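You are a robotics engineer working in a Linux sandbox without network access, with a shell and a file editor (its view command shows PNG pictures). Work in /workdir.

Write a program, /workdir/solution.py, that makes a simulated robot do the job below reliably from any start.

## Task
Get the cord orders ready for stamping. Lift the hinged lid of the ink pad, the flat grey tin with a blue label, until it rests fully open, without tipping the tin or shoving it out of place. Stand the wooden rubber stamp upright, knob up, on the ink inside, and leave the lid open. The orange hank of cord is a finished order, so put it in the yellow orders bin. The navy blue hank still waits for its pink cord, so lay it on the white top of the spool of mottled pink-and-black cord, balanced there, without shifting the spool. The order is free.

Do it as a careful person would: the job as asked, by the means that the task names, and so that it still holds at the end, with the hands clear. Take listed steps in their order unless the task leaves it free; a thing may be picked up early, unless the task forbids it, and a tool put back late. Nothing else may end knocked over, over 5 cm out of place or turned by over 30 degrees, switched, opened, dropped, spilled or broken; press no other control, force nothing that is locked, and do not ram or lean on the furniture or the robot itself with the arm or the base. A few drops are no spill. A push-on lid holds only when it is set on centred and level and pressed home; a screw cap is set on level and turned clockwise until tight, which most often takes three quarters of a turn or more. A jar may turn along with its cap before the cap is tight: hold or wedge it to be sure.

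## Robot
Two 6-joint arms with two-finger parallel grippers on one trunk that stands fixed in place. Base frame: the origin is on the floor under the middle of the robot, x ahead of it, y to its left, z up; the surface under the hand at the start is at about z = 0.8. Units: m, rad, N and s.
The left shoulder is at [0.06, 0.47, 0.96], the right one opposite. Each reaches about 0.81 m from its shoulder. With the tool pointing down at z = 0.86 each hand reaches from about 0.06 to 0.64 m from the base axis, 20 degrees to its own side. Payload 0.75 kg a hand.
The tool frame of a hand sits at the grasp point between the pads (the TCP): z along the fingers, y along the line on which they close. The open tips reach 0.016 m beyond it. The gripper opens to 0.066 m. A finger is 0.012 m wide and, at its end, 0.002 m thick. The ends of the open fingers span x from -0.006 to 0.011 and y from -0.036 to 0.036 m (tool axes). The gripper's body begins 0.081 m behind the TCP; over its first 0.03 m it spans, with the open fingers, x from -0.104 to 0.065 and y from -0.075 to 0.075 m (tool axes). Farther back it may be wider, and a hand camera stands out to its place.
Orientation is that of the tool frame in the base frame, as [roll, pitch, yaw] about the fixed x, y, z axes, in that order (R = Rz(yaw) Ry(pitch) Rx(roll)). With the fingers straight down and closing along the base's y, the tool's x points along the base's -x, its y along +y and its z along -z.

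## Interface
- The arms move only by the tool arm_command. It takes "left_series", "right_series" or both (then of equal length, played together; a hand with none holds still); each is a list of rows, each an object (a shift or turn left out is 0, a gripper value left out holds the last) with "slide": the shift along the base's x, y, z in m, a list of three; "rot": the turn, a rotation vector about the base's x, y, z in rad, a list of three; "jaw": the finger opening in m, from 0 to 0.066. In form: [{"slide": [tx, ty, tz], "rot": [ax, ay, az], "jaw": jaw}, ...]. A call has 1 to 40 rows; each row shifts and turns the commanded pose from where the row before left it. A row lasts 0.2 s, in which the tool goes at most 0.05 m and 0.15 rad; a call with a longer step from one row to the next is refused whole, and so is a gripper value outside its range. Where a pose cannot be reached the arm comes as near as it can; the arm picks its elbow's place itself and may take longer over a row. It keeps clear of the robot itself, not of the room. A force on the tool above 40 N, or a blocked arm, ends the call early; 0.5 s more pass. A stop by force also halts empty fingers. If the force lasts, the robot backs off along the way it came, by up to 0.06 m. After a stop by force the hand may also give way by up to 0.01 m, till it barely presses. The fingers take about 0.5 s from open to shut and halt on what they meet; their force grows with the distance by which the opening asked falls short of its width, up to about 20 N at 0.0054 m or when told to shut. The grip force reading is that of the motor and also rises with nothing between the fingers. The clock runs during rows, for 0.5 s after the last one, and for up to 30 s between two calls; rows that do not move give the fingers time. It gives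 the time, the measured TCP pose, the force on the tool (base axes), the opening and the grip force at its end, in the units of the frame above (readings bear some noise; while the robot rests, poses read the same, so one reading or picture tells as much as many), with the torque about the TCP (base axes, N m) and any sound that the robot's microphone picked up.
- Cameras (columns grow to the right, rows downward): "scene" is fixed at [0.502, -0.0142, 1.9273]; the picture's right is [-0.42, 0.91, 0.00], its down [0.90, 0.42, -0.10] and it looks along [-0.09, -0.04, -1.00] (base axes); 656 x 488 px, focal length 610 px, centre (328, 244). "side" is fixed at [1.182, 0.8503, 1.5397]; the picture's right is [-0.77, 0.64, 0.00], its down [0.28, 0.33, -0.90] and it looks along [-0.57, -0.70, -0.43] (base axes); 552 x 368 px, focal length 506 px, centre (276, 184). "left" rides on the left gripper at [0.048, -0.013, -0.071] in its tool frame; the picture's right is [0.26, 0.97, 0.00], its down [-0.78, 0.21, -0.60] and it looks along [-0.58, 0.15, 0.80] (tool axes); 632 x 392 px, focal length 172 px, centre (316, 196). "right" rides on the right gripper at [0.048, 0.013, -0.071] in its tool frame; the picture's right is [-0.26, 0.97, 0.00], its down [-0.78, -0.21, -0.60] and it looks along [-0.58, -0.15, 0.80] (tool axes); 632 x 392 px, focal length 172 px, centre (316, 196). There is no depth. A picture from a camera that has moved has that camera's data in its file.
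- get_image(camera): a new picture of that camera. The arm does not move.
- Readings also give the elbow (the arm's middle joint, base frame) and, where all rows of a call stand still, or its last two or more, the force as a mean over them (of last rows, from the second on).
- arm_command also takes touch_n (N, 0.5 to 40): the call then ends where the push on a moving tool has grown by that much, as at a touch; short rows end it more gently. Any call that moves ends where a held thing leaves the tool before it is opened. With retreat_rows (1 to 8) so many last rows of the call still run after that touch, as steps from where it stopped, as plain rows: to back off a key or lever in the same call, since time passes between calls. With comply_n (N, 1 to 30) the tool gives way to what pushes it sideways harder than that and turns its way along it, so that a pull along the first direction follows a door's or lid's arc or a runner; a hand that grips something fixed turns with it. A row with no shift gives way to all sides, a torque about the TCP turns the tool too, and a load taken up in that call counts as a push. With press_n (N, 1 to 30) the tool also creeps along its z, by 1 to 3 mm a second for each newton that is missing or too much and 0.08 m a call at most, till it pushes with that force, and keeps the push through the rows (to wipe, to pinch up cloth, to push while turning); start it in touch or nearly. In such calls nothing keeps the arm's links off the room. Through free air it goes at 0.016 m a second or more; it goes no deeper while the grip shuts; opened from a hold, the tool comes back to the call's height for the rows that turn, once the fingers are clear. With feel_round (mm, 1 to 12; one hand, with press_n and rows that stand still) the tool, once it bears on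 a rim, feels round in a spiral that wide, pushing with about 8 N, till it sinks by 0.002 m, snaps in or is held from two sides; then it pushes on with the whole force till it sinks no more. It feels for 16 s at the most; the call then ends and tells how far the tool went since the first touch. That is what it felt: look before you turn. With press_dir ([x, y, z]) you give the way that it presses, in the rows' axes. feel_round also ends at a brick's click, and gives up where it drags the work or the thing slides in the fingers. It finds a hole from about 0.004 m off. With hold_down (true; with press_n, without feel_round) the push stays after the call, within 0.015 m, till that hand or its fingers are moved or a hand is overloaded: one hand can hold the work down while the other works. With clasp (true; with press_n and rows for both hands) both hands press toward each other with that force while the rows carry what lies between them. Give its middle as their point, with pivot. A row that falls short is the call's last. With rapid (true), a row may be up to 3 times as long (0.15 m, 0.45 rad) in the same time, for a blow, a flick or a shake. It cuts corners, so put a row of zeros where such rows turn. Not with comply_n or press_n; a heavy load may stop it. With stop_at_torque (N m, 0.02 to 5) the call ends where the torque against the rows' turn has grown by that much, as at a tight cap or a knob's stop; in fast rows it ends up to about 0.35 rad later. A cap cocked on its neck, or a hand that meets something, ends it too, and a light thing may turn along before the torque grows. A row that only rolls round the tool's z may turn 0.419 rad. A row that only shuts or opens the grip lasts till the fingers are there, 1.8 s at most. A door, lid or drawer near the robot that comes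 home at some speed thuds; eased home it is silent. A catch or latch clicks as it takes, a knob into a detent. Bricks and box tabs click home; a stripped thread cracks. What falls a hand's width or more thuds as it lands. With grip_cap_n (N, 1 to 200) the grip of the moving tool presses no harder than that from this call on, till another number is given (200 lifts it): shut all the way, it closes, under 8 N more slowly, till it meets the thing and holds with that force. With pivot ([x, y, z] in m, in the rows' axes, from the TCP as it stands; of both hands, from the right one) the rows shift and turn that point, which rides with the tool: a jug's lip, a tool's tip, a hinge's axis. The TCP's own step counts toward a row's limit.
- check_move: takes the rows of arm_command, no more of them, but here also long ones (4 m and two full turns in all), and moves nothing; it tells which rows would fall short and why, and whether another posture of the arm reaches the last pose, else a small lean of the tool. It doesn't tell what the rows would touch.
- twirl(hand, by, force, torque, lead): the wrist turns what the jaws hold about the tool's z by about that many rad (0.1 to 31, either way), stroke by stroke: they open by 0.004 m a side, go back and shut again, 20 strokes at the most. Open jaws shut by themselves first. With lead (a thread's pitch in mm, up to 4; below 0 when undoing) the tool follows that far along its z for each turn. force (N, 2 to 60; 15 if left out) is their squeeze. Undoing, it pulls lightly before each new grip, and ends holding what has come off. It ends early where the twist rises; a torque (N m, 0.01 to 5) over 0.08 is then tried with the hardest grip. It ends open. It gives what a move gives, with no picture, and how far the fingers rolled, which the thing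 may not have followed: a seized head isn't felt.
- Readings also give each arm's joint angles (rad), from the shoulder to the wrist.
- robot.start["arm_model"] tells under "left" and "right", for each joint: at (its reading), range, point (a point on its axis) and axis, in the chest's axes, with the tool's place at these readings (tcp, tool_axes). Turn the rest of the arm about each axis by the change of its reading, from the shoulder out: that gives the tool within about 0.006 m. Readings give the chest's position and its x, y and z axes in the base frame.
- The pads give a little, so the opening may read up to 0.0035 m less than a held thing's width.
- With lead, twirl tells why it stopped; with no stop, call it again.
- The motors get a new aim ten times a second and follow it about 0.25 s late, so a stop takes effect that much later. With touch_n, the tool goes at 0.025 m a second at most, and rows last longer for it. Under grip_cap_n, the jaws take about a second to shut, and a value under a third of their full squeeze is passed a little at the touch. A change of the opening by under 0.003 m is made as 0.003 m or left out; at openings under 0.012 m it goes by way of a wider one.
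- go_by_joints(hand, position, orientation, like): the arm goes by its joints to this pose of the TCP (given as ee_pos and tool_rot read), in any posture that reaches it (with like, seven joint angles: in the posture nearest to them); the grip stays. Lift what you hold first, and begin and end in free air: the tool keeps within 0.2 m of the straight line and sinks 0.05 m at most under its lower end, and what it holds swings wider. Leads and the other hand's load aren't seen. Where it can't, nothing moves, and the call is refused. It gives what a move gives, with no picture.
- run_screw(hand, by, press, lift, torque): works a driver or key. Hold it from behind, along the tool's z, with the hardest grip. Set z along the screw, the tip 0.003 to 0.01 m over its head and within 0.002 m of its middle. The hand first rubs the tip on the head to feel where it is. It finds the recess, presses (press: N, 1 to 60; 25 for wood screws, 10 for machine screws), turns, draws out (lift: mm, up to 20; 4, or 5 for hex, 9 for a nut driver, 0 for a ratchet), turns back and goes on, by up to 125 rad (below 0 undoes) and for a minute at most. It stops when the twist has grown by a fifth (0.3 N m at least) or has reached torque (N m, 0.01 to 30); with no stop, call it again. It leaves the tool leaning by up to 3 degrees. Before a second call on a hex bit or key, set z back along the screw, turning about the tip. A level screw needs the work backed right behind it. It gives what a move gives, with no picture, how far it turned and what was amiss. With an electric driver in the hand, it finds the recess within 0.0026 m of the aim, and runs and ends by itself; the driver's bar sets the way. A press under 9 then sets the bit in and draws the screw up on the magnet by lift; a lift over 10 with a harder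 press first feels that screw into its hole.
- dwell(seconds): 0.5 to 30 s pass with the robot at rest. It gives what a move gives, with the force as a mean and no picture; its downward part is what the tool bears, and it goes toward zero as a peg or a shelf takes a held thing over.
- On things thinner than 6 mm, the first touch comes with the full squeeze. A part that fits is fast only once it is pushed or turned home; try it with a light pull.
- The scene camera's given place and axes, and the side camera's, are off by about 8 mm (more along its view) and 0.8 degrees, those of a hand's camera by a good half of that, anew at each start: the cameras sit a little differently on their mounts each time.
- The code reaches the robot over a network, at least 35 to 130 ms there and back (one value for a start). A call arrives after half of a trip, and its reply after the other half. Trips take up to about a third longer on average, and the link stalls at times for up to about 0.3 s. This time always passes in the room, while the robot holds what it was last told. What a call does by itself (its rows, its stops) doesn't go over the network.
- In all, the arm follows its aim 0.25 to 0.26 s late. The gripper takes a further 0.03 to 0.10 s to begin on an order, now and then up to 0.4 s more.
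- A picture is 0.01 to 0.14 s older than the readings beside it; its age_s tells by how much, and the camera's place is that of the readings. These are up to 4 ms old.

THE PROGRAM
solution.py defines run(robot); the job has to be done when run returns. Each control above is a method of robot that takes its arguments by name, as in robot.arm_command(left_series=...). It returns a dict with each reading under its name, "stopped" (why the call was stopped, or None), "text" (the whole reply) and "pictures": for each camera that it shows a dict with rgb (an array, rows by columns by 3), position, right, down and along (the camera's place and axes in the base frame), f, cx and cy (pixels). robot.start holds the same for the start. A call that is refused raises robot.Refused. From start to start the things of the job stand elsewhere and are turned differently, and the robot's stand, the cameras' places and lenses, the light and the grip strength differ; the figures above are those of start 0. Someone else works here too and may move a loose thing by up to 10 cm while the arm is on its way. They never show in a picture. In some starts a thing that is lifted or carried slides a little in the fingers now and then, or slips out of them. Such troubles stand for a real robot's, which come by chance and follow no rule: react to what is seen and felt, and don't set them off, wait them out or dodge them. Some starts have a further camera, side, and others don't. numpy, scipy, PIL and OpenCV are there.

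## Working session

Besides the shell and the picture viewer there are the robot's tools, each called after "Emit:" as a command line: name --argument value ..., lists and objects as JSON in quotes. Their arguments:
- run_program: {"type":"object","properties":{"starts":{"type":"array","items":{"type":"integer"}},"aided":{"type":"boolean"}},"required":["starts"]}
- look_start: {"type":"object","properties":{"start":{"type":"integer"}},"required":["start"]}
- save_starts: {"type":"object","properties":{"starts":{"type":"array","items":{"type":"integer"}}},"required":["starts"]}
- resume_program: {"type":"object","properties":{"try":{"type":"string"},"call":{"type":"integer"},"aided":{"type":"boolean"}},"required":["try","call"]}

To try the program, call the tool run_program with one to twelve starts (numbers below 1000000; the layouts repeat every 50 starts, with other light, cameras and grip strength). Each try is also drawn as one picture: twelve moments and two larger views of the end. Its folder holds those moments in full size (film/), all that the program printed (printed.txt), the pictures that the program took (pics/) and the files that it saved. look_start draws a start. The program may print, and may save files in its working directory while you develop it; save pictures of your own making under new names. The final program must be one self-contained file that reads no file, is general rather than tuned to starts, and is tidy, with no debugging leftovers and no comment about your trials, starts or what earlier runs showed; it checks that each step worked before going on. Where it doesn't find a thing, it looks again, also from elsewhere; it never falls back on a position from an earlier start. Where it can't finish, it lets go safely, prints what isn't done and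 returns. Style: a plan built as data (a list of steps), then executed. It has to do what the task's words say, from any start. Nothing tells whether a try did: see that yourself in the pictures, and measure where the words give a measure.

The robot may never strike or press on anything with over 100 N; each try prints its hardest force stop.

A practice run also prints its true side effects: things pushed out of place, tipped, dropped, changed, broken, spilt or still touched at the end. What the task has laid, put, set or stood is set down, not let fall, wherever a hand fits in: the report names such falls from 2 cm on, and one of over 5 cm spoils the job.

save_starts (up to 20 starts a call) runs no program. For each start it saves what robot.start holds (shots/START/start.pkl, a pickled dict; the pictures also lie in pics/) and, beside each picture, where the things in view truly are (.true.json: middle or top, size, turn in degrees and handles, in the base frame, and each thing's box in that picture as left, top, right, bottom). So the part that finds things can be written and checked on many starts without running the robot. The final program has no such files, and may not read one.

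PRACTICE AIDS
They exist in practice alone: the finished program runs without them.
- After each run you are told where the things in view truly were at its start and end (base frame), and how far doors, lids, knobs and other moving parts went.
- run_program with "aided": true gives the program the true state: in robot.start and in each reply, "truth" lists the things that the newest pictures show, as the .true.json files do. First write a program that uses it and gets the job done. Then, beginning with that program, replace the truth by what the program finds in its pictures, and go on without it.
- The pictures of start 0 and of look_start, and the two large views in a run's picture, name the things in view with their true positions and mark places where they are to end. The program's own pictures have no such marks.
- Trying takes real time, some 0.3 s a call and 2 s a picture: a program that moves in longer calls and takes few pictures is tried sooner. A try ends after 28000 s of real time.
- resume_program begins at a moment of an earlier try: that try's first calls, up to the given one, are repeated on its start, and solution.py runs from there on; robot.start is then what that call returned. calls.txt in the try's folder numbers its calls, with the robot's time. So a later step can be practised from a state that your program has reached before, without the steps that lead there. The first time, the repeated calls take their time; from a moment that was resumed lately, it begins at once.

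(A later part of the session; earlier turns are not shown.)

Emit:
run_program --starts '[21,22,23,24,25,28,29,30]' --aided true

```text
start 21: the program ran to its end; ended at 215 s after 130 calls; force stops 0; side effects: none; picture: runs/017_start21/film.png
truly, at the start (base frame, m): ink pad's lid middle [0.347, -0.071, 0.818], turned to -0.0 degrees (shut 0.0, open 130.0); rubber stamp middle [0.42, 0.197, 0.839], turned 4.0 degrees; ink pad middle [0.345, -0.066, 0.808], turned 27.0 degrees; orange hank of cord middle [0.515, -0.076, 0.815], turned -48.0 degrees; order bin middle [0.55, -0.23, 0.862], turned -90.0 degrees; navy blue hank of cord middle [0.315, 0.258, 0.815], turned -77.0 degrees; pink camouflage cord spool middle [0.546, 0.07, 0.859], turned -38.0 degrees; white cord spool middle [0.597, 0.216, 0.856], turned -90.0 degrees; pink camouflage cord end middle [0.595, 0.097, 0.804]
truly, at the end (base frame, m): ink pad's lid middle [0.313, -0.006, 0.849], turned to 130.0 degrees (shut 0.0, open 130.0); rubber stamp middle [0.345, -0.065, 0.853], turned 26.0 degrees; ink pad middle [0.342, -0.061, 0.808], turned 28.0 degrees; orange hank of cord middle [0.547, -0.238, 0.819], turned -17.0 degrees; order bin middle [0.55, -0.23, 0.863], turned -90.0 degrees; navy blue hank of cord middle [0.545, 0.07, 0.93], turned -41.0 degrees; pink camouflage cord spool middle [0.546, 0.07, 0.859], turned -38.0 degrees; scale's ZERO key middle [0.563, -0.463, 0.838], slid to -0.0 (shut 0.0, open 0.004); scale's gram and metre key middle [0.563, -0.491, 0.838], slid to -0.0 (shut 0.0, open 0.004); scale's ON key middle [0.563, -0.435, 0.838], slid to -0.0 (shut 0.0, open 0.004)
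truly, parts that move: ink pad's lid turns from 0 (shut) to 130 (open) degrees: -0 at the start, -0 to 130 on the way, 130 at the end; scale's ZERO key slides from 0 (shut) to 4 (open) mm: -0 at the start, -0 to -0 on the way, -0 at the end; scale's gram and metre key slides from 0 (shut) to 4 (open) mm: -0 at the start, -0 to -0 on the way, -0 at the end; scale's ON key slides from 0 (shut) to 4 (open) mm: -0 at the start, -0 to -0 on the way, -0 at the end; scale pan slides from -2 (shut) to 8 (open) mm: -0 at the start, -0 to -0 on the way, -0 at the end
All done.

start 22: the program ran to its end; ended at 612 s after 225 calls; force stops 0; side effects: none; picture: runs/017_start22/film.png
truly, at the start (base frame, m): ink pad's lid middle [0.413, 0.053, 0.818], turned to -0.0 degrees (shut 0.0, open 130.0); rubber stamp middle [0.292, 0.19, 0.839], turned -55.0 degrees; ink pad middle [0.413, 0.058, 0.808], turned -2.0 degrees; orange hank of cord middle [0.279, -0.05, 0.815], turned -35.0 degrees; order bin middle [0.528, -0.202, 0.862], turned -89.0 degrees; navy blue hank of cord middle [0.312, 0.384, 0.815], turned -135.0 degrees; pink camouflage cord spool middle [0.568, 0.061, 0.859], turned 14.0 degrees; white cord spool middle [0.597, 0.266, 0.856], turned -90.0 degrees; pink camouflage cord end middle [0.577, 0.116, 0.804]
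truly, at the end (base frame, m): ink pad's lid middle [0.416, 0.124, 0.849], turned to 130.0 degrees (shut 0.0, open 130.0); rubber stamp middle [0.411, 0.055, 0.853], turned -2.0 degrees; ink pad middle [0.413, 0.061, 0.808], turned -3.0 degrees; orange hank of cord middle [0.279, -0.05, 0.815], turned -35.0 degrees; order bin middle [0.528, -0.202, 0.862], turned -89.0 degrees; navy blue hank of cord middle [0.568, 0.064, 0.93], turned -61.0 degrees; pink camouflage cord spool middle [0.568, 0.061, 0.859], turned 14.0 degrees; scale's gram and metre key middle [0.563, -0.441, 0.838], slid to -0.0 (shut 0.0, open 0.004); scale's ZERO key middle [0.563, -0.413, 0.838], slid to -0.0 (shut 0.0, open 0.004); scale's ON key middle [0.563, -0.385, 0.838], slid to -0.0 (shut 0.0, open 0.004)
truly, parts that move: ink pad's lid turns from 0 (shut) to 130 (open) degrees: -0 at the start, -0 to 130 on the way, 130 at the end; scale's gram and metre key slides from 0 (shut) to 4 (open) mm: -0 at the start, -0 to -0 on the way, -0 at the end; scale's ZERO key slides from 0 (shut) to 4 (open) mm: -0 at the start, -0 to -0 on the way, -0 at the end; scale's ON key slides from 0 (shut) to 4 (open) mm: -0 at the start, -0 to -0 on the way, -0 at the end; scale pan slides from -2 (shut) to 8 (open) mm: -0 at the start, -0 to -0 on the way, -0 at the end; sealer's wire guard turns from 0 (shut) to 105 (open) degrees: -0 at the start, -0 to -0 on the way, -0 at the end
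Setback: not found: orange
Setback: not found: orange
Setback: not found: orange
Setback: not found: orange
Setback: not found: orange
Setback: not found: orange
Not done: the orange hank lies in the yellow bin

start 23: the program ran to its end; ended at 458 s after 264 calls; force stops 0; side effects: none; picture: runs/017_start23/film.png
truly, at the start (base frame, m): ink pad's lid middle [0.399, 0.026, 0.818], turned to -0.0 degrees (shut 0.0, open 130.0); rubber stamp middle [0.309, 0.137, 0.839], turned -5.0 degrees; ink pad middle [0.394, 0.024, 0.808], turned 103.0 degrees; orange hank of cord middle [0.303, -0.141, 0.815], turned -43.0 degrees; order bin middle [0.604, -0.148, 0.862], turned -70.0 degrees; navy blue hank of cord middle [0.364, 0.314, 0.815], turned -96.0 degrees; pink camouflage cord spool middle [0.55, 0.141, 0.859], turned -99.0 degrees; white cord spool middle [0.597, 0.266, 0.856], turned -90.0 degrees; pink camouflage cord end middle [0.597, 0.111, 0.804]
truly, at the end (base frame, m): ink pad's lid middle [0.309, 0.0, 0.849], turned to 130.0 degrees (shut 0.0, open 130.0); rubber stamp middle [0.309, 0.137, 0.839], turned -5.0 degrees; ink pad middle [0.37, 0.017, 0.808], turned 105.0 degrees; orange hank of cord middle [0.578, -0.16, 0.819], turned 22.0 degrees; order bin middle [0.604, -0.148, 0.863], turned -70.0 degrees; navy blue hank of cord middle [0.546, 0.147, 0.93], turned 172.0 degrees; pink camouflage cord spool middle [0.55, 0.141, 0.859], turned -99.0 degrees; scale's gram and metre key middle [0.563, -0.441, 0.838], slid to -0.0 (shut 0.0, open 0.004); scale's ZERO key middle [0.563, -0.413, 0.838], slid to -0.0 (shut 0.0, open 0.004); scale's ON key middle [0.563, -0.385, 0.838], slid to -0.0 (shut 0.0, open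 0.004)
truly, parts that move: ink pad's lid turns from 0 (shut) to 130 (open) degrees: -0 at the start, -0 to 130 on the way, 130 at the end; scale's gram and metre key slides from 0 (shut) to 4 (open) mm: -0 at the start, -0 to -0 on the way, -0 at the end; scale's ZERO key slides from 0 (shut) to 4 (open) mm: -0 at the start, -0 to -0 on the way, -0 at the end; scale's ON key slides from 0 (shut) to 4 (open) mm: -0 at the start, -0 to -0 on the way, -0 at the end; scale pan slides from -2 (shut) to 8 (open) mm: -0 at the start, -0 to -0 on the way, -0 at the end
Setback: the navy is not where it was seen
Setback: the tin is not where it was seen
Setback: the tin is not where it was seen
Setback: the tin is not where it was seen
Not done: the ink pad's lid rests fully open
Not done: the stamp stands on the ink

start 24: the program ran to its end; ended at 217 s after 131 calls; force stops 0; side effects: none; picture: runs/017_start24/film.png
truly, at the start (base frame, m): ink pad's lid middle [0.374, -0.025, 0.818], turned to -0.0 degrees (shut 0.0, open 130.0); rubber stamp middle [0.284, 0.133, 0.839], turned -60.0 degrees; ink pad middle [0.379, -0.028, 0.808], turned -122.0 degrees; orange hank of cord middle [0.334, -0.264, 0.815], turned 177.0 degrees; order bin middle [0.572, -0.299, 0.862], turned -90.0 degrees; navy blue hank of cord middle [0.428, 0.123, 0.815], turned -136.0 degrees; pink camouflage cord spool middle [0.543, -0.104, 0.859], turned -87.0 degrees; white cord spool middle [0.597, 0.166, 0.856], turned -90.0 degrees; pink camouflage cord end middle [0.596, -0.123, 0.804]
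truly, at the end (base frame, m): ink pad's lid middle [0.434, -0.062, 0.849], turned to 130.0 degrees (shut 0.0, open 130.0); rubber stamp middle [0.378, -0.026, 0.853], turned -122.0 degrees; ink pad middle [0.38, -0.029, 0.808], turned -122.0 degrees; orange hank of cord middle [0.562, -0.299, 0.819], turned -179.0 degrees; order bin middle [0.572, -0.299, 0.863], turned -90.0 degrees; navy blue hank of cord middle [0.544, -0.106, 0.93], turned 180.0 degrees; pink camouflage cord spool middle [0.543, -0.104, 0.859], turned -87.0 degrees; scale's ON key middle [0.563, -0.485, 0.838], slid to -0.0 (shut 0.0, open 0.004); scale's ZERO key middle [0.563, -0.513, 0.838], slid to -0.0 (shut 0.0, open 0.004); scale's gram and metre key middle [0.563, -0.541, 0.838], slid to -0.0 (shut 0.0, open 0.004)
truly, parts that move: ink pad's lid turns from 0 (shut) to 130 (open) degrees: -0 at the start, -0 to 130 on the way, 130 at the end; scale's ON key slides from 0 (shut) to 4 (open) mm: -0 at the start, -0 to -0 on the way, -0 at the end; scale's ZERO key slides from 0 (shut) to 4 (open) mm: -0 at the start, -0 to -0 on the way, -0 at the end; scale's gram and metre key slides from 0 (shut) to 4 (open) mm: -0 at the start, -0 to -0 on the way, -0 at the end; scale pan slides from -2 (shut) to 8 (open) mm: -0 at the start, -0 to -0 on the way, -0 at the end
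All done.

start 25: the program ran to its end; ended at 231 s after 131 calls; force stops 0; side effects: none; picture: runs/017_start25/film.png
truly, at the start (base frame, m): ink pad's lid middle [0.463, -0.043, 0.818], turned to -0.0 degrees (shut 0.0, open 130.0); rubber stamp middle [0.323, 0.103, 0.839], turned -69.0 degrees; ink pad middle [0.461, -0.048, 0.808], turned 159.0 degrees; orange hank of cord middle [0.39, -0.186, 0.815], turned 159.0 degrees; order bin middle [0.634, -0.291, 0.862], turned -72.0 degrees; navy blue hank of cord middle [0.395, 0.146, 0.815], turned -79.0 degrees; pink camouflage cord spool middle [0.603, -0.021, 0.859], turned -88.0 degrees; white cord spool middle [0.597, 0.116, 0.856], turned -90.0 degrees
truly, at the end (base frame, m): ink pad's lid middle [0.439, -0.11, 0.849], turned to 130.0 degrees (shut 0.0, open 130.0); rubber stamp middle [0.453, -0.05, 0.853], turned -15.0 degrees; ink pad middle [0.461, -0.051, 0.808], turned 160.0 degrees; orange hank of cord middle [0.606, -0.302, 0.819], turned -161.0 degrees; order bin middle [0.634, -0.291, 0.863], turned -72.0 degrees; navy blue hank of cord middle [0.603, -0.02, 0.93], turned -38.0 degrees; pink camouflage cord spool middle [0.603, -0.021, 0.859], turned -88.0 degrees; scale's ON key middle [0.563, -0.535, 0.838], slid to -0.0 (shut 0.0, open 0.004); scale's ZERO key middle [0.563, -0.563, 0.838], slid to -0.0 (shut 0.0, open 0.004); scale's gram and metre key middle [0.563, -0.591, 0.838], slid to -0.0 (shut 0.0, open 0.004)
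truly, parts that move: ink pad's lid turns from 0 (shut) to 130 (open) degrees: -0 at the start, -0 to 130 on the way, 130 at the end; scale's ON key slides from 0 (shut) to 4 (open) mm: -0 at the start, -0 to -0 on the way, -0 at the end; scale's ZERO key slides from 0 (shut) to 4 (open) mm: -0 at the start, -0 to -0 on the way, -0 at the end; scale's gram and metre key slides from 0 (shut) to 4 (open) mm: -0 at the start, -0 to -0 on the way, -0 at the end; scale pan slides from -2 (shut) to 8 (open) mm: -0 at the start, -0 to -0 on the way, -0 at the end
All done.

start 28: the program ran to its end; ended at 231 s after 134 calls; force stops 0; side effects: none; picture: runs/017_start28/film.png
truly, at the start (base frame, m): ink pad's lid middle [0.435, 0.063, 0.818], turned to -0.0 degrees (shut 0.0, open 130.0); rubber stamp middle [0.457, 0.243, 0.839], turned 1.0 degrees; ink pad middle [0.432, 0.058, 0.808], turned 143.0 degrees; orange hank of cord middle [0.305, -0.046, 0.815], turned 175.0 degrees; order bin middle [0.521, -0.171, 0.862], turned -97.0 degrees; navy blue hank of cord middle [0.328, 0.345, 0.815], turned 106.0 degrees; pink camouflage cord spool middle [0.603, 0.126, 0.859], turned -5.0 degrees; white cord spool middle [0.597, 0.266, 0.856], turned -90.0 degrees; pink camouflage cord end middle [0.629, 0.176, 0.804]
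truly, at the end (base frame, m): ink pad's lid middle [0.391, 0.005, 0.849], turned to 130.0 degrees (shut 0.0, open 130.0); rubber stamp middle [0.433, 0.063, 0.853], turned -38.0 degrees; ink pad middle [0.429, 0.055, 0.808], turned 143.0 degrees; orange hank of cord middle [0.51, -0.171, 0.819], turned 172.0 degrees; order bin middle [0.521, -0.171, 0.863], turned -97.0 degrees; navy blue hank of cord middle [0.605, 0.125, 0.93], turned -41.0 degrees; pink camouflage cord spool middle [0.603, 0.126, 0.859], turned -5.0 degrees; scale's gram and metre key middle [0.563, -0.441, 0.838], slid to -0.0 (shut 0.0, open 0.004); scale's ZERO key middle [0.563, -0.413, 0.838], slid to -0.0 (shut 0.0, open 0.004); scale's ON key middle [0.563, -0.385, 0.838], slid to -0.0 (shut 0.0, open 0.004)
truly, parts that move: ink pad's lid turns from 0 (shut) to 130 (open) degrees: -0 at the start, -0 to 130 on the way, 130 at the end; scale's gram and metre key slides from 0 (shut) to 4 (open) mm: -0 at the start, -0 to -0 on the way, -0 at the end; scale's ZERO key slides from 0 (shut) to 4 (open) mm: -0 at the start, -0 to -0 on the way, -0 at the end; scale's ON key slides from 0 (shut) to 4 (open) mm: -0 at the start, -0 to -0 on the way, -0 at the end; scale pan slides from -2 (shut) to 8 (open) mm: -0 at the start, -0 to -0 on the way, -0 at the end
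All done.

start 29: the program ran to its end; ended at 224 s after 127 calls; force stops 0; side effects: none; picture: runs/017_start29/film.png
truly, at the start (base frame, m): ink pad's lid middle [0.41, 0.073, 0.818], turned to -0.0 degrees (shut 0.0, open 130.0); rubber stamp middle [0.298, 0.261, 0.839], turned 66.0 degrees; ink pad middle [0.408, 0.068, 0.808], turned 165.0 degrees; orange hank of cord middle [0.329, -0.105, 0.815], turned -143.0 degrees; order bin middle [0.566, -0.233, 0.862], turned 82.0 degrees; navy blue hank of cord middle [0.486, 0.269, 0.815], turned -95.0 degrees; pink camouflage cord spool middle [0.559, -0.045, 0.859], turned 80.0 degrees; pink camouflage cord end middle [0.512, -0.015, 0.804]; white cord spool middle [0.597, 0.216, 0.856], turned -90.0 degrees
truly, at the end (base frame, m): ink pad's lid middle [0.391, 0.004, 0.849], turned to 130.0 degrees (shut 0.0, open 130.0); rubber stamp middle [0.405, 0.071, 0.853], turned -15.0 degrees; ink pad middle [0.407, 0.065, 0.808], turned 166.0 degrees; orange hank of cord middle [0.55, -0.234, 0.819], turned 171.0 degrees; order bin middle [0.568, -0.233, 0.863], turned 82.0 degrees; navy blue hank of cord middle [0.563, -0.05, 0.93], turned -52.0 degrees; pink camouflage cord spool middle [0.559, -0.045, 0.859], turned 81.0 degrees; scale's ZERO key middle [0.563, -0.463, 0.838], slid to -0.0 (shut 0.0, open 0.004); scale's gram and metre key middle [0.563, -0.491, 0.838], slid to -0.0 (shut 0.0, open 0.004); scale's ON key middle [0.563, -0.435, 0.838], slid to -0.0 (shut 0.0, open 0.004)
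truly, parts that move: ink pad's lid turns from 0 (shut) to 130 (open) degrees: -0 at the start, -0 to 130 on the way, 130 at the end; scale's ZERO key slides from 0 (shut) to 4 (open) mm: -0 at the start, -0 to -0 on the way, -0 at the end; scale's gram and metre key slides from 0 (shut) to 4 (open) mm: -0 at the start, -0 to -0 on the way, -0 at the end; scale's ON key slides from 0 (shut) to 4 (open) mm: -0 at the start, -0 to -0 on the way, -0 at the end; scale pan slides from -2 (shut) to 8 (open) mm: -0 at the start, -0 to -0 on the way, -0 at the end
All done.

start 30: the program ran to its end; ended at 261 s after 144 calls; force stops 0; side effects: none; picture: runs/017_start30/film.png
truly, at the start (base frame, m): ink pad's lid middle [0.424, -0.058, 0.818], turned to -0.0 degrees (shut 0.0, open 130.0); rubber stamp middle [0.332, 0.061, 0.839], turned 160.0 degrees; ink pad middle [0.429, -0.057, 0.808], turned -81.0 degrees; orange hank of cord middle [0.279, -0.17, 0.815], turned -68.0 degrees; order bin middle [0.55, -0.33, 0.862], turned -90.0 degrees; navy blue hank of cord middle [0.369, 0.237, 0.815], turned -23.0 degrees; pink camouflage cord spool middle [0.601, -0.064, 0.859], turned -173.0 degrees; white cord spool middle [0.597, 0.116, 0.856], turned -90.0 degrees; pink camouflage cord end middle [0.585, -0.118, 0.804]
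truly, at the end (base frame, m): ink pad's lid middle [0.493, -0.046, 0.849], turned to 130.0 degrees (shut 0.0, open 130.0); rubber stamp middle [0.429, -0.06, 0.853], turned -81.0 degrees; ink pad middle [0.43, -0.055, 0.808], turned -81.0 degrees; orange hank of cord middle [0.555, -0.334, 0.819], turned 177.0 degrees; order bin middle [0.55, -0.33, 0.863], turned -90.0 degrees; navy blue hank of cord middle [0.587, -0.067, 0.93], turned -65.0 degrees; pink camouflage cord spool middle [0.601, -0.064, 0.859], turned -173.0 degrees; scale's ON key middle [0.563, -0.535, 0.838], slid to -0.0 (shut 0.0, open 0.004); scale's ZERO key middle [0.563, -0.563, 0.838], slid to -0.0 (shut 0.0, open 0.004); scale's gram and metre key middle [0.563, -0.591, 0.838], slid to -0.0 (shut 0.0, open 0.004)
truly, parts that move: ink pad's lid turns from 0 (shut) to 130 (open) degrees: -0 at the start, -0 to 130 on the way, 130 at the end; scale's ON key slides from 0 (shut) to 4 (open) mm: -0 at the start, -0 to -0 on the way, -0 at the end; scale's ZERO key slides from 0 (shut) to 4 (open) mm: -0 at the start, -0 to -0 on the way, -0 at the end; scale's gram and metre key slides from 0 (shut) to 4 (open) mm: -0 at the start, -0 to -0 on the way, -0 at the end; scale pan slides from -2 (shut) to 8 (open) mm: -0 at the start, -0 to -0 on the way, -0 at the end
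Setback: the navy is not where it was seen
All done.
```

```bash
cd /workdir; wc -l src/*.py; cat src/a_head.py src/b_geom.py src/c_kin.py
```

```text
   39 src/a_head.py
  117 src/b_geom.py
  120 src/c_kin.py
  149 src/d_lidplan.py
  177 src/e_carryplan.py
  242 src/f_vision.py
  150 src/g_survey.py
  152 src/h_arm.py
  383 src/i_job.py
 1529 total
"""Get the cord orders ready for stamping.

The job is a list of steps (PLAN, at the end of the file). Each step finds its things with the scene camera, plans
against a model of the arm and the table, corrects by the hand's camera, acts, and is then checked by a new look.
Lengths are in metres and angles in radians.
"""
import copy
import itertools
from dataclasses import dataclass, field, replace

import cv2
import numpy as np
from scipy import ndimage as ndi
from scipy.spatial.transform import Rotation

HANDS = ('left', 'right')
TABLE = 0.8
UP = np.array([0.0, 0.0, 1.0])
DOWN = np.diag([-1.0, 1.0, -1.0])
DEG = np.pi / 180
JAW = 0.066

# The things, each in its own frame: origin on the table under its middle, x along its length.
HANK_HALF, HANK_RADIUS = 0.067, 0.0145
STAMP_BLOCK = np.array([0.031, 0.016, 0.016])
KNOB_HEIGHT, KNOB_RADIUS = 0.062, 0.016
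BIN_HALF, BIN_RIM, BIN_FLOOR = np.array([0.1175, 0.075]), 0.125, 0.0045
SPOOL_RADIUS, SPOOL_TOP = 0.046, 0.118
HINGE = np.array([0.0, 0.036, 0.017])
TAB_EDGE = np.array([0.0, -0.048, 0.016])
LID_TOP, INK_TOP = 0.0195, 0.014
PAD_MIDDLE = np.array([0.0, -0.002, INK_TOP])
LID_OPEN = 130 * DEG


class Setback(Exception):
    """A step did not go as planned; the table is looked at afresh and the step is tried again."""


# ---------------------------------------------------------------- geometry

def unit(v):
    v = np.asarray(v, float)
    return v / np.linalg.norm(v, axis=-1, keepdims=True)


def wrap(angle, period=2 * np.pi):
    return (angle + period / 2) % period - period / 2


def ramp(value, low, high):
    return np.clip((value - low) / (high - low), 0, 1)


def about(axis, angle):
    """Rotation matrices about the x, y or z axis (0, 1, 2)."""
    angle = np.asarray(angle, float)
    i, j = (axis + 1) % 3, (axis + 2) % 3
    m = np.zeros(angle.shape + (3, 3))
    m[..., axis, axis] = 1
    m[..., i, i] = m[..., j, j] = np.cos(angle)
    m[..., j, i] = np.sin(angle)
    m[..., i, j] = -np.sin(angle)
    return m


def turn(rotvec):
    return Rotation.from_rotvec(rotvec).as_matrix()


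def rotvec(rot):
    return Rotation.from_matrix(rot).as_rotvec()


def apply(rot, v):
    return (rot @ np.asarray(v, float)[..., None])[..., 0]


def grid(*axes):
    """All combinations of the given values, one flat array for each axis."""
    return [a.ravel() for a in np.meshgrid(*axes, indexing='ij')]


def polyline(corners, step):
    corners = np.asarray(corners, float)
    parts = [np.linspace(a, b, int(np.ceil(np.linalg.norm(b - a) / step)), endpoint=False)
             for a, b in zip(corners, corners[1:])]
    return np.vstack(parts + [corners[-1:]])


def rectangle(x0, x1, y0, y1, z):
    return np.array([[x0, y0, z], [x1, y0, z], [x1, y1, z], [x0, y1, z], [x0, y0, z]])


def on_lid(points, angle):
    """Where points of the shut lid are in the tin's frame once the lid has opened by the angle."""
    return HINGE + apply(about(0, -np.asarray(angle)), np.asarray(points) - HINGE)


@dataclass
class Solid:
    """A box, or an upright cylinder, that the hand has to keep clear of."""
    middle: np.ndarray
    rot: np.ndarray
    half: tuple
    round: bool = False

    def distance(self, points):
        local = np.abs((points - self.middle) @ self.rot)
        if self.round:
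            local = np.stack([np.hypot(local[:, 0], local[:, 1]), np.zeros(len(local)), local[:, 2]], 1)
        over = local - self.half
        return np.linalg.norm(np.maximum(over, 0), axis=1) + np.minimum(over.max(1), 0)


@dataclass
class Thing:
    kind: str
    pos: np.ndarray
    yaw: float = 0.0
    lid: float = 0.0

    @property
    def rot(self):
        return about(2, self.yaw)

    def place(self, points):
        return self.pos + np.asarray(points) @ self.rot.T

    def local(self, points):
        return (np.asarray(points) - self.pos) @ self.rot

    def block(self, x, y, half_x, half_y, top, round=False):
        return Solid(self.place([x, y, 0]), self.rot, (half_x, half_y, top), round)

    def solids(self):
        if self.kind == 'hank':
            return [self.block(0, 0, HANK_HALF, HANK_RADIUS + 0.002, 2 * HANK_RADIUS)]
        if self.kind == 'stamp':
            return [self.block(0, 0, *STAMP_BLOCK),
                    self.block(0, 0, KNOB_RADIUS, KNOB_RADIUS, KNOB_HEIGHT + KNOB_RADIUS, True)]
        if self.kind == 'spool':
            return [self.block(0, 0, SPOOL_RADIUS + 0.004, SPOOL_RADIUS + 0.004, SPOOL_TOP, True)]
        if self.kind == 'bin':
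            x, y = BIN_HALF - 0.003
            return [self.block(*wall, BIN_RIM) for s in (-1, 1)
                    for wall in ((s * x, 0, 0.003, y + 0.003), (0, s * y, x + 0.003, 0.003))]
        lid = Solid(self.place(on_lid([0, -0.007, 0.0175], self.lid)), self.rot @ about(0, -self.lid),
                    (0.055, 0.041, 0.002))
        return [self.block(0, 0, 0.055, 0.038, HINGE[2]), lid]


def solids_of(things, *leave_out):
    return [s for name, thing in things.items() if name not in leave_out for s in thing.solids()]


# ---------------------------------------------------------------- the arm's shape and reach

FINGER = np.vstack([polyline(edge, 0.009) for edge in (
    [[-0.0016, 0, 0.016], [-0.0141, 0.0033, -0.02], [-0.024, 0.005, -0.045]],
    [[0.0078, 0, 0.016], [0.0134, 0.002, -0.01], [0.02, 0.005, -0.045]],
    [[-0.0016, 0.0026, 0.016], [-0.0141, 0.017, -0.02], [-0.024, 0.044, -0.047], [-0.024, 0.044, -0.07]],
    [[0.0078, 0.0026, 0.016], [0.0134, 0.013, -0.01], [0.02, 0.044, -0.047], [0.02, 0.044, -0.07]])])
PALM = np.vstack([polyline(rectangle(*face), step) for face, step in (
    ((-0.035, 0.035, -0.075, 0.075, -0.081), 0.012), ((-0.035, 0.035, -0.075, 0.075, -0.115), 0.04),
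    ((-0.104, -0.035, -0.026, 0.026, -0.081), 0.014), ((-0.104, -0.035, -0.026, 0.026, -0.13), 0.04),
    ((0.035, 0.065, -0.035, 0.035, -0.072), 0.018), ((0.035, 0.065, -0.035, 0.035, -0.11), 0.04),
    ((-0.04, 0.04, -0.04, 0.04, -0.16), 0.04))])
ROOMY = 0.03


def hand_points(jaw):
    finger = FINGER + [0, jaw / 2, 0]
    return np.vstack([finger, finger * [1, -1, 1], PALM])


def clearance(points, solids):
    """For each set of points (rows), the least distance to the solids, up to ROOMY."""
    flat = points.reshape(-1, 3)
    least = np.full(len(flat), ROOMY)
    for solid in solids:
        reach = np.abs(solid.rot) @ solid.half + ROOMY
        near = np.flatnonzero(flat[:, 2] < solid.middle[2] + reach[2])
        near = near[(np.abs(flat[near, :2] - solid.middle[:2]) < reach[:2]).all(1)]
        least[near] = np.minimum(least[near], solid.distance(flat[near]))
    return least.reshape(points.shape[:-1]).min(-1)


class Linkage:
    """Kinematics of one arm, and what its poses cost in nearness to limits and to things."""
    UPPER, FORE, HAND, BEND = 0.3059, 0.300, 0.200, 0.1974

    def __init__(self, start, hand):
        model = start['arm_model'][hand]
        self.hand = hand
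        self.shoulder = np.array(model['point'][1]) + start['chest position']
        self.sign = -1.0 if hand == 'left' else 1.0
        self.limits = np.array(model['range'])[[0, 1, 3, 4, 5, 6]]
        self.correct()

    def correct(self, rise=0.0, twist=(0.0, 0.0, 0.0), under_way=False):
        """Notes how far the tool is off its reading. A plan under way may use up the margins that it was made with."""
        self.rise, self.twist, self.past_margin = rise, np.array(twist), 4.0 if under_way else np.inf

    def links(self, q):
        """Elbow, wrist and the forearm's axes."""
        waist = about(2, self.sign * q[..., 0])
        elbow = self.shoulder + self.UPPER * (waist @ about(1, q[..., 1] + self.BEND))[..., 2]
        fore = waist @ about(1, q[..., 1] + q[..., 2])
        return elbow, elbow + self.FORE * fore[..., 2], fore

    def forward(self, q):
        _, wrist, fore = self.links(q)
        rot = fore @ about(2, self.sign * q[..., 3]) @ about(1, q[..., 4]) @ about(2, self.sign * q[..., 5])
        return wrist + self.HAND * rot[..., 2], rot

    def inverse(self, pos, rot):
        w = pos - self.HAND * rot[..., 2] - self.shoulder
        waist, out = np.arctan2(w[..., 1], w[..., 0]), np.hypot(w[..., 0], w[..., 1])
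        cosine = ((w ** 2).sum(-1) - self.UPPER ** 2 - self.FORE ** 2) / (2 * self.UPPER * self.FORE)
        bend = np.arccos(np.clip(cosine, -1, 1))
        lift = np.arctan2(out, w[..., 2]) - np.arctan2(self.FORE * np.sin(bend), self.UPPER + self.FORE * np.cos(bend))
        m = np.swapaxes(about(2, waist) @ about(1, lift + bend), -1, -2) @ rot
        return np.stack([self.sign * waist, lift - self.BEND, bend + self.BEND,
                         self.sign * np.arctan2(m[..., 1, 2], m[..., 0, 2]), np.arccos(np.clip(m[..., 2, 2], -1, 1)),
                         self.sign * np.arctan2(m[..., 2, 1], -m[..., 2, 0])], -1)

    def joints(self, pos, rot):
        """Joint readings at which the tool truly has this pose, given how far it was seen to be off its reading."""
        return self.inverse(pos - self.rise * UP, turn(-self.twist) @ rot)

    def tool(self, q):
        pos, rot = self.forward(q)
        return pos + self.rise * UP, turn(self.twist) @ rot

    def within_reach(self, pos, rot, reach=0.58):
        """The tool's axes, leant toward the shoulder by as little as keeps the wrist within reach."""
        home = self.shoulder - pos
        far = np.linalg.norm(home, axis=-1)
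        widest = np.arccos(np.clip((far ** 2 + self.HAND ** 2 - reach ** 2) / (2 * far * self.HAND), -1, 1))
        excess = np.maximum(np.arccos((-rot[..., 2] * unit(home)).sum(-1)) - widest, 0)
        return turn(unit(np.cross(home, rot[..., 2])) * excess[..., None]) @ rot if excess.size else rot

    def strain(self, q):
        """Zero for a comfortable posture, growing toward the limits, infinite beyond them."""
        to_stop = np.minimum(q - self.limits[:, 0], self.limits[:, 1] - q).min(-1)
        spare = np.minimum.reduce([to_stop, q[..., 2] - self.BEND - 0.42, q[..., 4] - 0.15, 2.0 - np.abs(q[..., 3])])
        strain = 2 * ramp(spare, 0.45, 0) ** 2 + 2 * ramp(spare, 0.3, 0) ** 2 + np.where(spare > 0.05, 0, self.past_margin)
        return np.where((to_stop > 0.025) & (spare > -0.07), strain, np.inf)

    def room(self, q, solids, jaw, load=None, handled=()):
        """How far the arm keeps from the solids and the table in each posture.

        `load` are points of a held thing in the tool's frame. The fingers' ends may touch the `handled` solids.
        """
        hand = hand_points(jaw)
        bulk = np.flatnonzero(hand[:, 2] < -0.04)
        pos, rot = self.tool(q)
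        points = pos[:, None] + (hand if load is None else np.vstack([hand, load])) @ np.swapaxes(rot, 1, 2)
        elbow, wrist, _ = self.links(q)
        fore = wrist[:, None] + np.linspace(0, 1, 8)[:, None] * (elbow - wrist)[:, None] - 0.045 * UP
        return np.minimum.reduce([clearance(np.concatenate([points, fore], 1), solids), points[:, bulk, 2].min(1) - TABLE,
                                  clearance(points[:, bulk], handled) + 0.003])

    def cost(self, pos, rot, solids, jaw=JAW, load=None, handled=()):
        """Cost of poses; infinite where one is out of reach or all but touches something."""
        q = self.joints(pos, rot)
        cost = self.strain(q.reshape(-1, 6))
        reached = np.flatnonzero(np.isfinite(cost))
        for first in range(0, len(reached), 1000):
            part = reached[first:first + 1000]
            room = self.room(q.reshape(-1, 6)[part], solids, jaw, load, handled)
            cost[part] += 6 * (1 - room / ROOMY) ** 3 + np.select([room > 0.004, room > 0.001], [0, self.past_margin], np.inf)
        return cost.reshape(q.shape[:-1])
```

```bash
cd /workdir; cat src/d_lidplan.py src/e_carryplan.py
```

```text
# ---------------------------------------------------------------- planning: the lid

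AJAR = 28 * DEG


def leaning(lean, sway, spin):
    """Tool axes, fingers down, spun about the vertical, then leant toward +x (sway) and toward -y (lean)."""
    return about(0, lean) @ about(1, sway) @ about(2, spin) @ DOWN


@dataclass
class Hook:
    """A way to bear the lid, from the angle `start` on, on the inside of the open hand's rear finger."""
    start: float
    spin: float
    cost: float = np.inf
    angles: np.ndarray = None
    leans: np.ndarray = None
    sways: np.ndarray = None

    def edge(self, lean, rot):
        """The leading edge of the finger's end: its tip, its direction, and the height of the tip over the lowest corner."""
        ends = []
        for x0, x1, inner, outer, z in ((-0.0016, 0.0078, 0, 0.0026, 0.016), (-0.0058, 0.0104, 0.001, 0.0074, 0.004)):
            y0, y1 = -np.sign(np.cos(self.spin)) * (JAW / 2 + np.array([inner, outer]))
            corners = rectangle(x0, x1, y0, y1, z)[:4] @ np.swapaxes(rot, -1, -2)
            ahead = (corners * about(0, lean)[..., None, :, 1]).sum(-1)
            weight = np.exp((ahead - ahead.max(-1, keepdims=True)) / 0.0005)
            ends.append(((corners * weight[..., None]).sum(-2) / weight.sum(-1)[..., None], corners[..., 2].min(-1)))
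        (tip, lowest), (root, _) = ends
        return tip, root - tip, tip[..., 2] - lowest

    def pose(self, angle, lean, sway):
        """Tool pose in the tin's frame with the lid at `angle`, the edge's slant, and its length under the lid.

        A push along the lid would shove the tin, so the finger keeps its place: under the tab until the lid is ajar,
        and from then on deep enough for the tip to lie inside the lid's skirt.
        """
        rot = leaning(lean, sway, self.spin)
        tip, edge, drop = self.edge(lean, rot)
        slant = np.arctan2(-edge[..., 1], edge[..., 2])
        slope = slant + angle
        depth = np.where((angle > AJAR) | (self.start > 0), 0.02, np.minimum((0.012 - drop) / np.cos(slant), 0.012))
        point = on_lid(TAB_EDGE, angle) - depth[..., None] * apply(about(0, slant - np.maximum(slope - np.pi / 2, 0)), UP)
        point[..., 0] = -depth * edge[..., 0] / np.hypot(edge[..., 1], edge[..., 2])
        return point - tip, rot, slant, depth

    def entry(self, lean, sway):
        """Poses that bring the finger down beside the tab."""
        pos, rot, slant, depth = self.pose(self.start, lean, sway)
        back = np.multiply.outer(np.maximum(depth * np.sin(slant), 0) + 0.005, [0, -1, 0])
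        return [(pos + back + shift, rot) for shift in np.array([[0, -0.003, 0.075], [0, -0.002, 0.028], [0, 0, 0]])]

    def exit(self, lean, sway):
        pos, rot = self.pose(LID_OPEN, lean, sway)[:2]
        return [(pos + shift, rot) for shift in np.array([[0, -0.014, 0.012], [0, -0.025, 0.065]])]

    def along(self, angle):
        return self.pose(angle, np.interp(angle, self.angles, self.leans), np.interp(angle, self.angles, self.sways))[:2]


def route_hook(arm, things, hook):
    """The hook with the cheapest leans and sways along the lid's whole arc, found by dynamic programming."""
    tin, solids = things['tin'], solids_of(things, 'tin')
    angles = np.linspace(hook.start, LID_OPEN, max(int(np.ceil((LID_OPEN - hook.start) / (15 * DEG))), 1) + 1)
    lean, sway = grid(np.arange(-45, 68, 7.5) * DEG, np.arange(-50, 51, 10) * DEG)
    change = np.hypot(lean[:, None] - lean, sway[:, None] - sway)

    def add(total, weight, pos, rot, angle):
        live = np.isfinite(total)
        total[live] += weight * arm.cost(tin.place(pos[live]), tin.rot @ rot[live], solids,
                                         handled=replace(tin, lid=angle).solids())

    _, _, slant, depth = hook.pose(hook.start, lean, sway)
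    bite = depth * np.sin(np.minimum(slant + hook.start, np.pi / 2))
    total = np.where(bite > 0.0048, 2 * np.abs(sway) + 800 * np.clip(0.0065 - bite, 0, None), np.inf)
    for pose in hook.entry(lean, sway):
        add(total, 0.33, *pose, hook.start)
    came, before = [], None
    for angle in angles:
        pos, rot, slant, _ = hook.pose(angle, lean, sway)
        q = arm.joints(tin.place(pos), tin.rot @ rot)
        if before is not None:
            smooth = (change < 13 * DEG) & (np.abs(q[:, None] - before).max(-1) < 0.6)
            ways = np.where(smooth, total + 2 * change, np.inf)
            came.append(ways.argmin(1))
            total = ways.min(1)
        total[angle + slant < 26 * DEG] = np.inf
        add(total, 0.35, pos, rot, angle)
        if not np.isfinite(total).any():
            return hook
        before = q
    for pose in hook.exit(lean, sway):
        add(total, 0.25, *pose, LID_OPEN)
    way = [total.argmin()]
    for step in came[::-1]:
        way.insert(0, step[way[0]])
    return replace(hook, cost=total.min() + abs(wrap(hook.spin, np.pi)), angles=angles, leans=lean[way], sways=sway[way])


def plan_hook(arm, things, start):
    """The cheapest way to swing the lid from the angle `start` to fully open."""
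    spins = np.add.outer([0, 180], [0, -20, 20, -40, 40]).ravel() * DEG
    return min((route_hook(arm, things, Hook(start, spin)) for spin in spins), key=lambda hook: hook.cost)


@dataclass
class Pinch:
    """A way to raise the shut lid by the angle `lift`, holding the ends of its tab, where no finger gets under it."""
    lean: float
    sway: float
    spin: float
    lift: float
    cost: float = np.inf
    jaw = 0.046

    def along(self, angle):
        rot = about(1, self.sway) @ leaning(self.lean, 0, self.spin)
        outline = polyline([[-0.0141, 0, -0.02], [-0.0016, 0, 0.016], [0.0078, 0, 0.016], [0.0134, 0, -0.01]], 0.001) @ rot.T
        rise = 0.007 + self.jaw / 2 * abs(self.sway) - outline[:, 2].min()
        tab = np.array([0, -0.044, 0.019])
        pos = np.array([(rise - tab[2]) * np.tan(self.sway),
                        -0.04 - outline[outline[:, 2] + rise < LID_TOP + 0.015 * abs(self.sway), 1].max(), rise])
        return on_lid(tab, angle) + pos - tab, np.broadcast_to(rot, np.shape(angle) + (3, 3))


def plan_pinch(arm, things, lift):
    tin, solids = things['tin'], solids_of(things, 'tin')
    pinches = [Pinch(*np.array(angles) * DEG, lift) for angles in itertools.product(np.arange(-45, 46, 7.5), (0, -10, 10), (-90, 90))]
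    pos, rot = map(np.array, zip(*(pinch.along(np.array([0, 0, 0.33, 0.67, 1, 1]) * lift) for pinch in pinches)))
    pos[:, [0, -1]] += 0.06 * UP
    for pinch, cost in zip(pinches, arm.cost(tin.place(pos), tin.rot @ rot, solids, Pinch.jaw)):
        pinch.cost = 2 * cost.mean() + abs(pinch.lean) + 5 * abs(pinch.sway)
    return min(pinches, key=lambda pinch: pinch.cost)


def plan_lid(arms, things):
    """The cost of opening the lid, and the arm and the way (a Hook or a Pinch) to begin with."""
    def best(planner, angle):
        return min(((way.cost, arm, way) for arm in arms for way in [planner(arm, things, angle)]), key=lambda found: found[0])

    choices = [best(plan_hook, things['tin'].lid)]
    for lift in np.array([26, 38, 50]) * DEG if things['tin'].lid < 10 * DEG else ():
        if min(choice[0] for choice in choices) > 2 + 3 * lift:
            cost, arm, pinch = best(plan_pinch, lift)
            choices.append((cost + best(plan_hook, lift - 5 * DEG)[0] + 1 + 3 * lift, arm, pinch))
    return min(choices, key=lambda choice: choice[0])


# ---------------------------------------------------------------- planning: taking and putting

PICK_HOVER, PICK_JAW, TIP_GAP = 0.075, 0.052, 0.003
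GRIP_POINT = np.array([0.002, 0.0, -0.004])


@dataclass
class Poses:
    """Candidate poses, each with a cost of its own."""
    pos: np.ndarray
    rot: np.ndarray
    cost: np.ndarray

    def __getitem__(self, index):
        return Poses(self.pos[index], self.rot[index], self.cost[index])


def hank_grasps():
    """Tool poses in a hank's frame: astride its middle, leaning along it, the tips just off the table."""
    spin, tilt, side, shift = grid([0, np.pi], np.arange(-50, 51, 10) * DEG, np.arange(-20, 21, 10) * DEG, [0, -0.016, 0.016])
    rot = leaning(side, tilt, spin)
    tips = rectangle(-0.0016, 0.0078, -PICK_JAW / 2, PICK_JAW / 2, 0.016) @ np.swapaxes(rot, 1, 2)
    height = TIP_GAP - tips[..., 2].min(1)
    middle = apply(rot, [0.002, 0, 0]) + height[:, None] * UP
    touch = middle + rot[..., 2] * ((HANK_RADIUS - middle[:, 2]) / rot[:, 2, 2])[:, None]
    pos = np.stack([shift - touch[:, 0], -touch[:, 1], height], 1)
    return Poses(pos, rot, 1.2 * tilt ** 2 + (side / (10 * DEG)) ** 2 + 35 * np.abs(shift))


def stamp_grasps():
    """Tool poses in the stamp's frame: round the thickest part of its knob."""
    spin, tilt = grid(np.arange(0, 360, 15) * DEG, np.arange(-50, 31, 10) * DEG)
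    rot = about(2, spin) @ about(1, tilt) @ DOWN
    return Poses(KNOB_HEIGHT * UP - apply(rot, GRIP_POINT), rot, 2 * tilt ** 2)


def shape_points(kind):
    if kind == 'stamp':
        x, y, z = STAMP_BLOCK
        return np.vstack([polyline(rectangle(-x, x, -y, y, h), 0.012) for h in (0, z)])
    x, angle = grid(np.linspace(-HANK_HALF, HANK_HALF, 9), np.arange(0, 360, 60) * DEG)
    return np.stack([x, HANK_RADIUS * np.sin(angle), HANK_RADIUS * (1 - np.cos(angle))], 1)


def places_in_bin(bin_, grasp):
    """Poses for a hank along the bin, as low as the hand, which is wider than the bin, can bring it."""
    yaw, x, y, roll, pitch = grid(np.add.outer([0, 180], [0, -15, 15]).ravel() * DEG, [0, -0.02, 0.02, -0.036, 0.036], [0, -0.01, 0.01, -0.02, 0.02],
                                  np.array([0, -7, 7]) * DEG, np.arange(-24, 25, 6) * DEG)
    rot = about(2, yaw) @ about(1, pitch) @ about(0, roll)
    dip = 0.055 * np.abs(pitch)
    pos = np.stack([x, y, BIN_FLOOR + HANK_RADIUS + dip], 1) - HANK_RADIUS * rot[..., 2]
    hand = hand_points(IN_BIN.jaw)
    hand = pos[:, None] + (grasp.pos + hand[(hand[:, 2] < -0.03) & (hand[:, 2] > -0.1)] @ grasp.rot.T) @ np.swapaxes(rot, 1, 2)
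    over_wall = np.abs((np.abs(hand[..., :2]) - BIN_HALF).max(-1)) < 0.0105
    gap = np.maximum(np.where(over_wall, BIN_RIM + 0.0045 - hand[..., 2], 0).max(1), 0)
    cost = np.where(gap + dip < 0.046, 2.5 * ((gap + dip) / 0.02) ** 2 + 60 * gap + 10 * np.abs(x) + np.abs(roll), np.inf)
    return Poses(bin_.place(pos + gap[:, None] * UP), bin_.rot @ rot, cost)


def places_on_spool(spool, grasp):
    yaw = np.arange(0, 360, 10) * DEG
    return Poses(np.tile(spool.place(SPOOL_TOP * UP), (len(yaw), 1)), about(2, yaw), np.zeros(len(yaw)))


def places_on_ink(tin, grasp):
    yaw = np.add.outer([0, 180], [0, -10, 10]).ravel() * DEG
    return Poses(np.tile(tin.place(PAD_MIDDLE), (len(yaw), 1)), tin.rot @ about(2, yaw), 4 * np.abs(wrap(yaw, np.pi)))


def over(pos, rot, height):
    """The place from which the tool comes down on a pose: above it, and drawn back if it leans."""
    return pos + height * UP - 0.03 * (rot[..., 2] * [1, 1, 0])


@dataclass
class Carry:
    """One arm's grasp of a thing (tool in the thing's frame) and the tool's pose for putting it down."""
    cost: float = np.inf
    arm: Linkage = None
    grasp: Poses = None
    put: Poses = None
    load: np.ndarray = None
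    goal: 'Goal' = None


def unlike(rot, like):
    return 0 if like is None else np.minimum(6 * np.linalg.norm(rot - like, axis=(1, 2)), 1.5)


def held_points(kind, grasp):
    return (shape_points(kind) - grasp.pos) @ grasp.rot


def plan_put(arm, things, name, grasp, goal, like=None):
    """The best of the goal's places for a thing held by this grasp, if possible with the tool's axes `like`."""
    places = goal.places(things.get(goal.target), grasp)
    pos, rot = places.pos + apply(places.rot, grasp.pos), places.rot @ grasp.rot
    load = held_points(things[name].kind, grasp)
    beside, everything = solids_of(things, name, goal.support), solids_of(things, name)
    under = things[goal.support].solids() if goal.support else ()
    cost = places.cost + unlike(rot, like)
    for weight, spot, solids in ((0.6, pos, beside), (0.3, pos + 0.5 * goal.hover * UP, beside),
                                 (0.3, over(pos, rot, goal.hover), everything)):
        live = np.isfinite(cost)
        axes = rot[live] if spot is pos else arm.within_reach(spot[live], rot[live])
        cost[live] += weight * arm.cost(spot[live], axes, solids, goal.jaw, load, under)
    best = cost.argmin()
    return Poses(pos[best], rot[best], cost[best]), load


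def plan_carry(arm, things, name, goal, like=None):
    """The best pair of grasp and place for this arm, if possible with the tool's axes `like` at the grasp."""
    thing = things[name]
    grasps = stamp_grasps() if thing.kind == 'stamp' else hank_grasps()
    pos, rot = thing.place(grasps.pos), thing.rot @ grasps.rot
    grasps.cost += unlike(rot, like)
    for weight, spot in ((0.6, pos), (0.3, pos + 0.03 * UP), (0.2, over(pos, rot, PICK_HOVER))):
        grasps.cost += weight * arm.cost(spot, rot, solids_of(things, name), PICK_JAW, handled=thing.solids())
    eye = over(pos, rot, PICK_HOVER) + apply(rot, [0.048, 0, -0.071])
    sight = eye[:, None] + np.linspace(0.1, 0.9, 9)[:, None] * (thing.pos + 0.015 * UP - eye)[:, None]
    grasps.cost += 3 * ramp(clearance(sight, solids_of(things, name)), 0.02, 0)
    best = Carry()
    for tried, index in enumerate(np.argsort(grasps.cost)):
        if grasps.cost[index] >= best.cost or (tried >= goal.patience and best.arm):
            break
        put, load = plan_put(arm, things, name, grasps[index], goal)
        swing = np.abs(arm.joints(put.pos, put.rot) - arm.joints(pos[index], rot[index]))[3:].sum()
        cost = grasps.cost[index] + put.cost + 0.1 * swing
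        if cost < best.cost:
            best = Carry(cost, arm, grasps[index], put, load, goal)
    return best


def best_carry(arms, things, name, goal):
    return min((plan_carry(arm, things, name, goal) for arm in arms), key=lambda carry: carry.cost)


@dataclass
class Goal:
    """Where a thing is to go: its candidate poses, what it comes to rest on, and how the hand gets there."""
    target: str
    places: callable
    support: str = None
    hover: float = 0.045
    jaw: float = 0.056
    press: float = 0.012
    patience: int = 250
    aside: float = 0.0
    doubt: float = 0.025


IN_BIN = Goal('bin', places_in_bin, hover=0.125, jaw=0.03, press=0, patience=60, doubt=0.015)
ON_SPOOL = Goal('pink', places_on_spool, 'pink', hover=0.055, aside=0.03)
ON_INK = Goal('tin', places_on_ink, 'tin', jaw=0.05)


def plan_relay(arms, things, name, goal, later):
    """A carry to a free spot of the table from which an arm can take the thing on to its goal, as things stand `later`."""
    x, y = grid(np.arange(0.33, 0.46, 0.03), np.arange(-0.24, 0.33, 0.04))
    spots = np.stack([x, y, np.full(len(x), TABLE)], 1)
    free = np.min([solid.distance(spots + height * UP) for solid in solids_of(later, name) for height in (0, 0.08)], 0)
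    stops = [(abs(np.linalg.norm(spot - taker.shoulder) - 0.5) / 3 - min(room, 0.13) + np.linalg.norm(spot - things[name].pos) / 8,
              taker, spot) for taker in arms if np.linalg.norm(later[goal.target].pos - taker.shoulder) < 0.76
             for spot, room in zip(spots, free) if room > 0.075]
    carries = [Carry()]
    for _, taker, spot in sorted(stops, key=lambda stop: stop[0])[:12]:
        for yaw in np.arctan2(*(spot - taker.shoulder)[1::-1]) + np.array([0, -0.7, 0.7]):
            places = Poses(np.tile(spot, (2, 1)), about(2, [yaw, yaw + np.pi]), np.zeros(2))
            carry = best_carry(arms, things, name, Goal(None, lambda *_, places=places: places, patience=60))
            if carry.arm:
                onward = plan_carry(taker, {**later, name: Thing(things[name].kind, spot, yaw)}, name, goal)
                carries += [replace(carry, cost=carry.cost + onward.cost)] * bool(onward.arm)
        if len(carries) > 4:
            break
    return min(carries, key=lambda carry: carry.cost)
```

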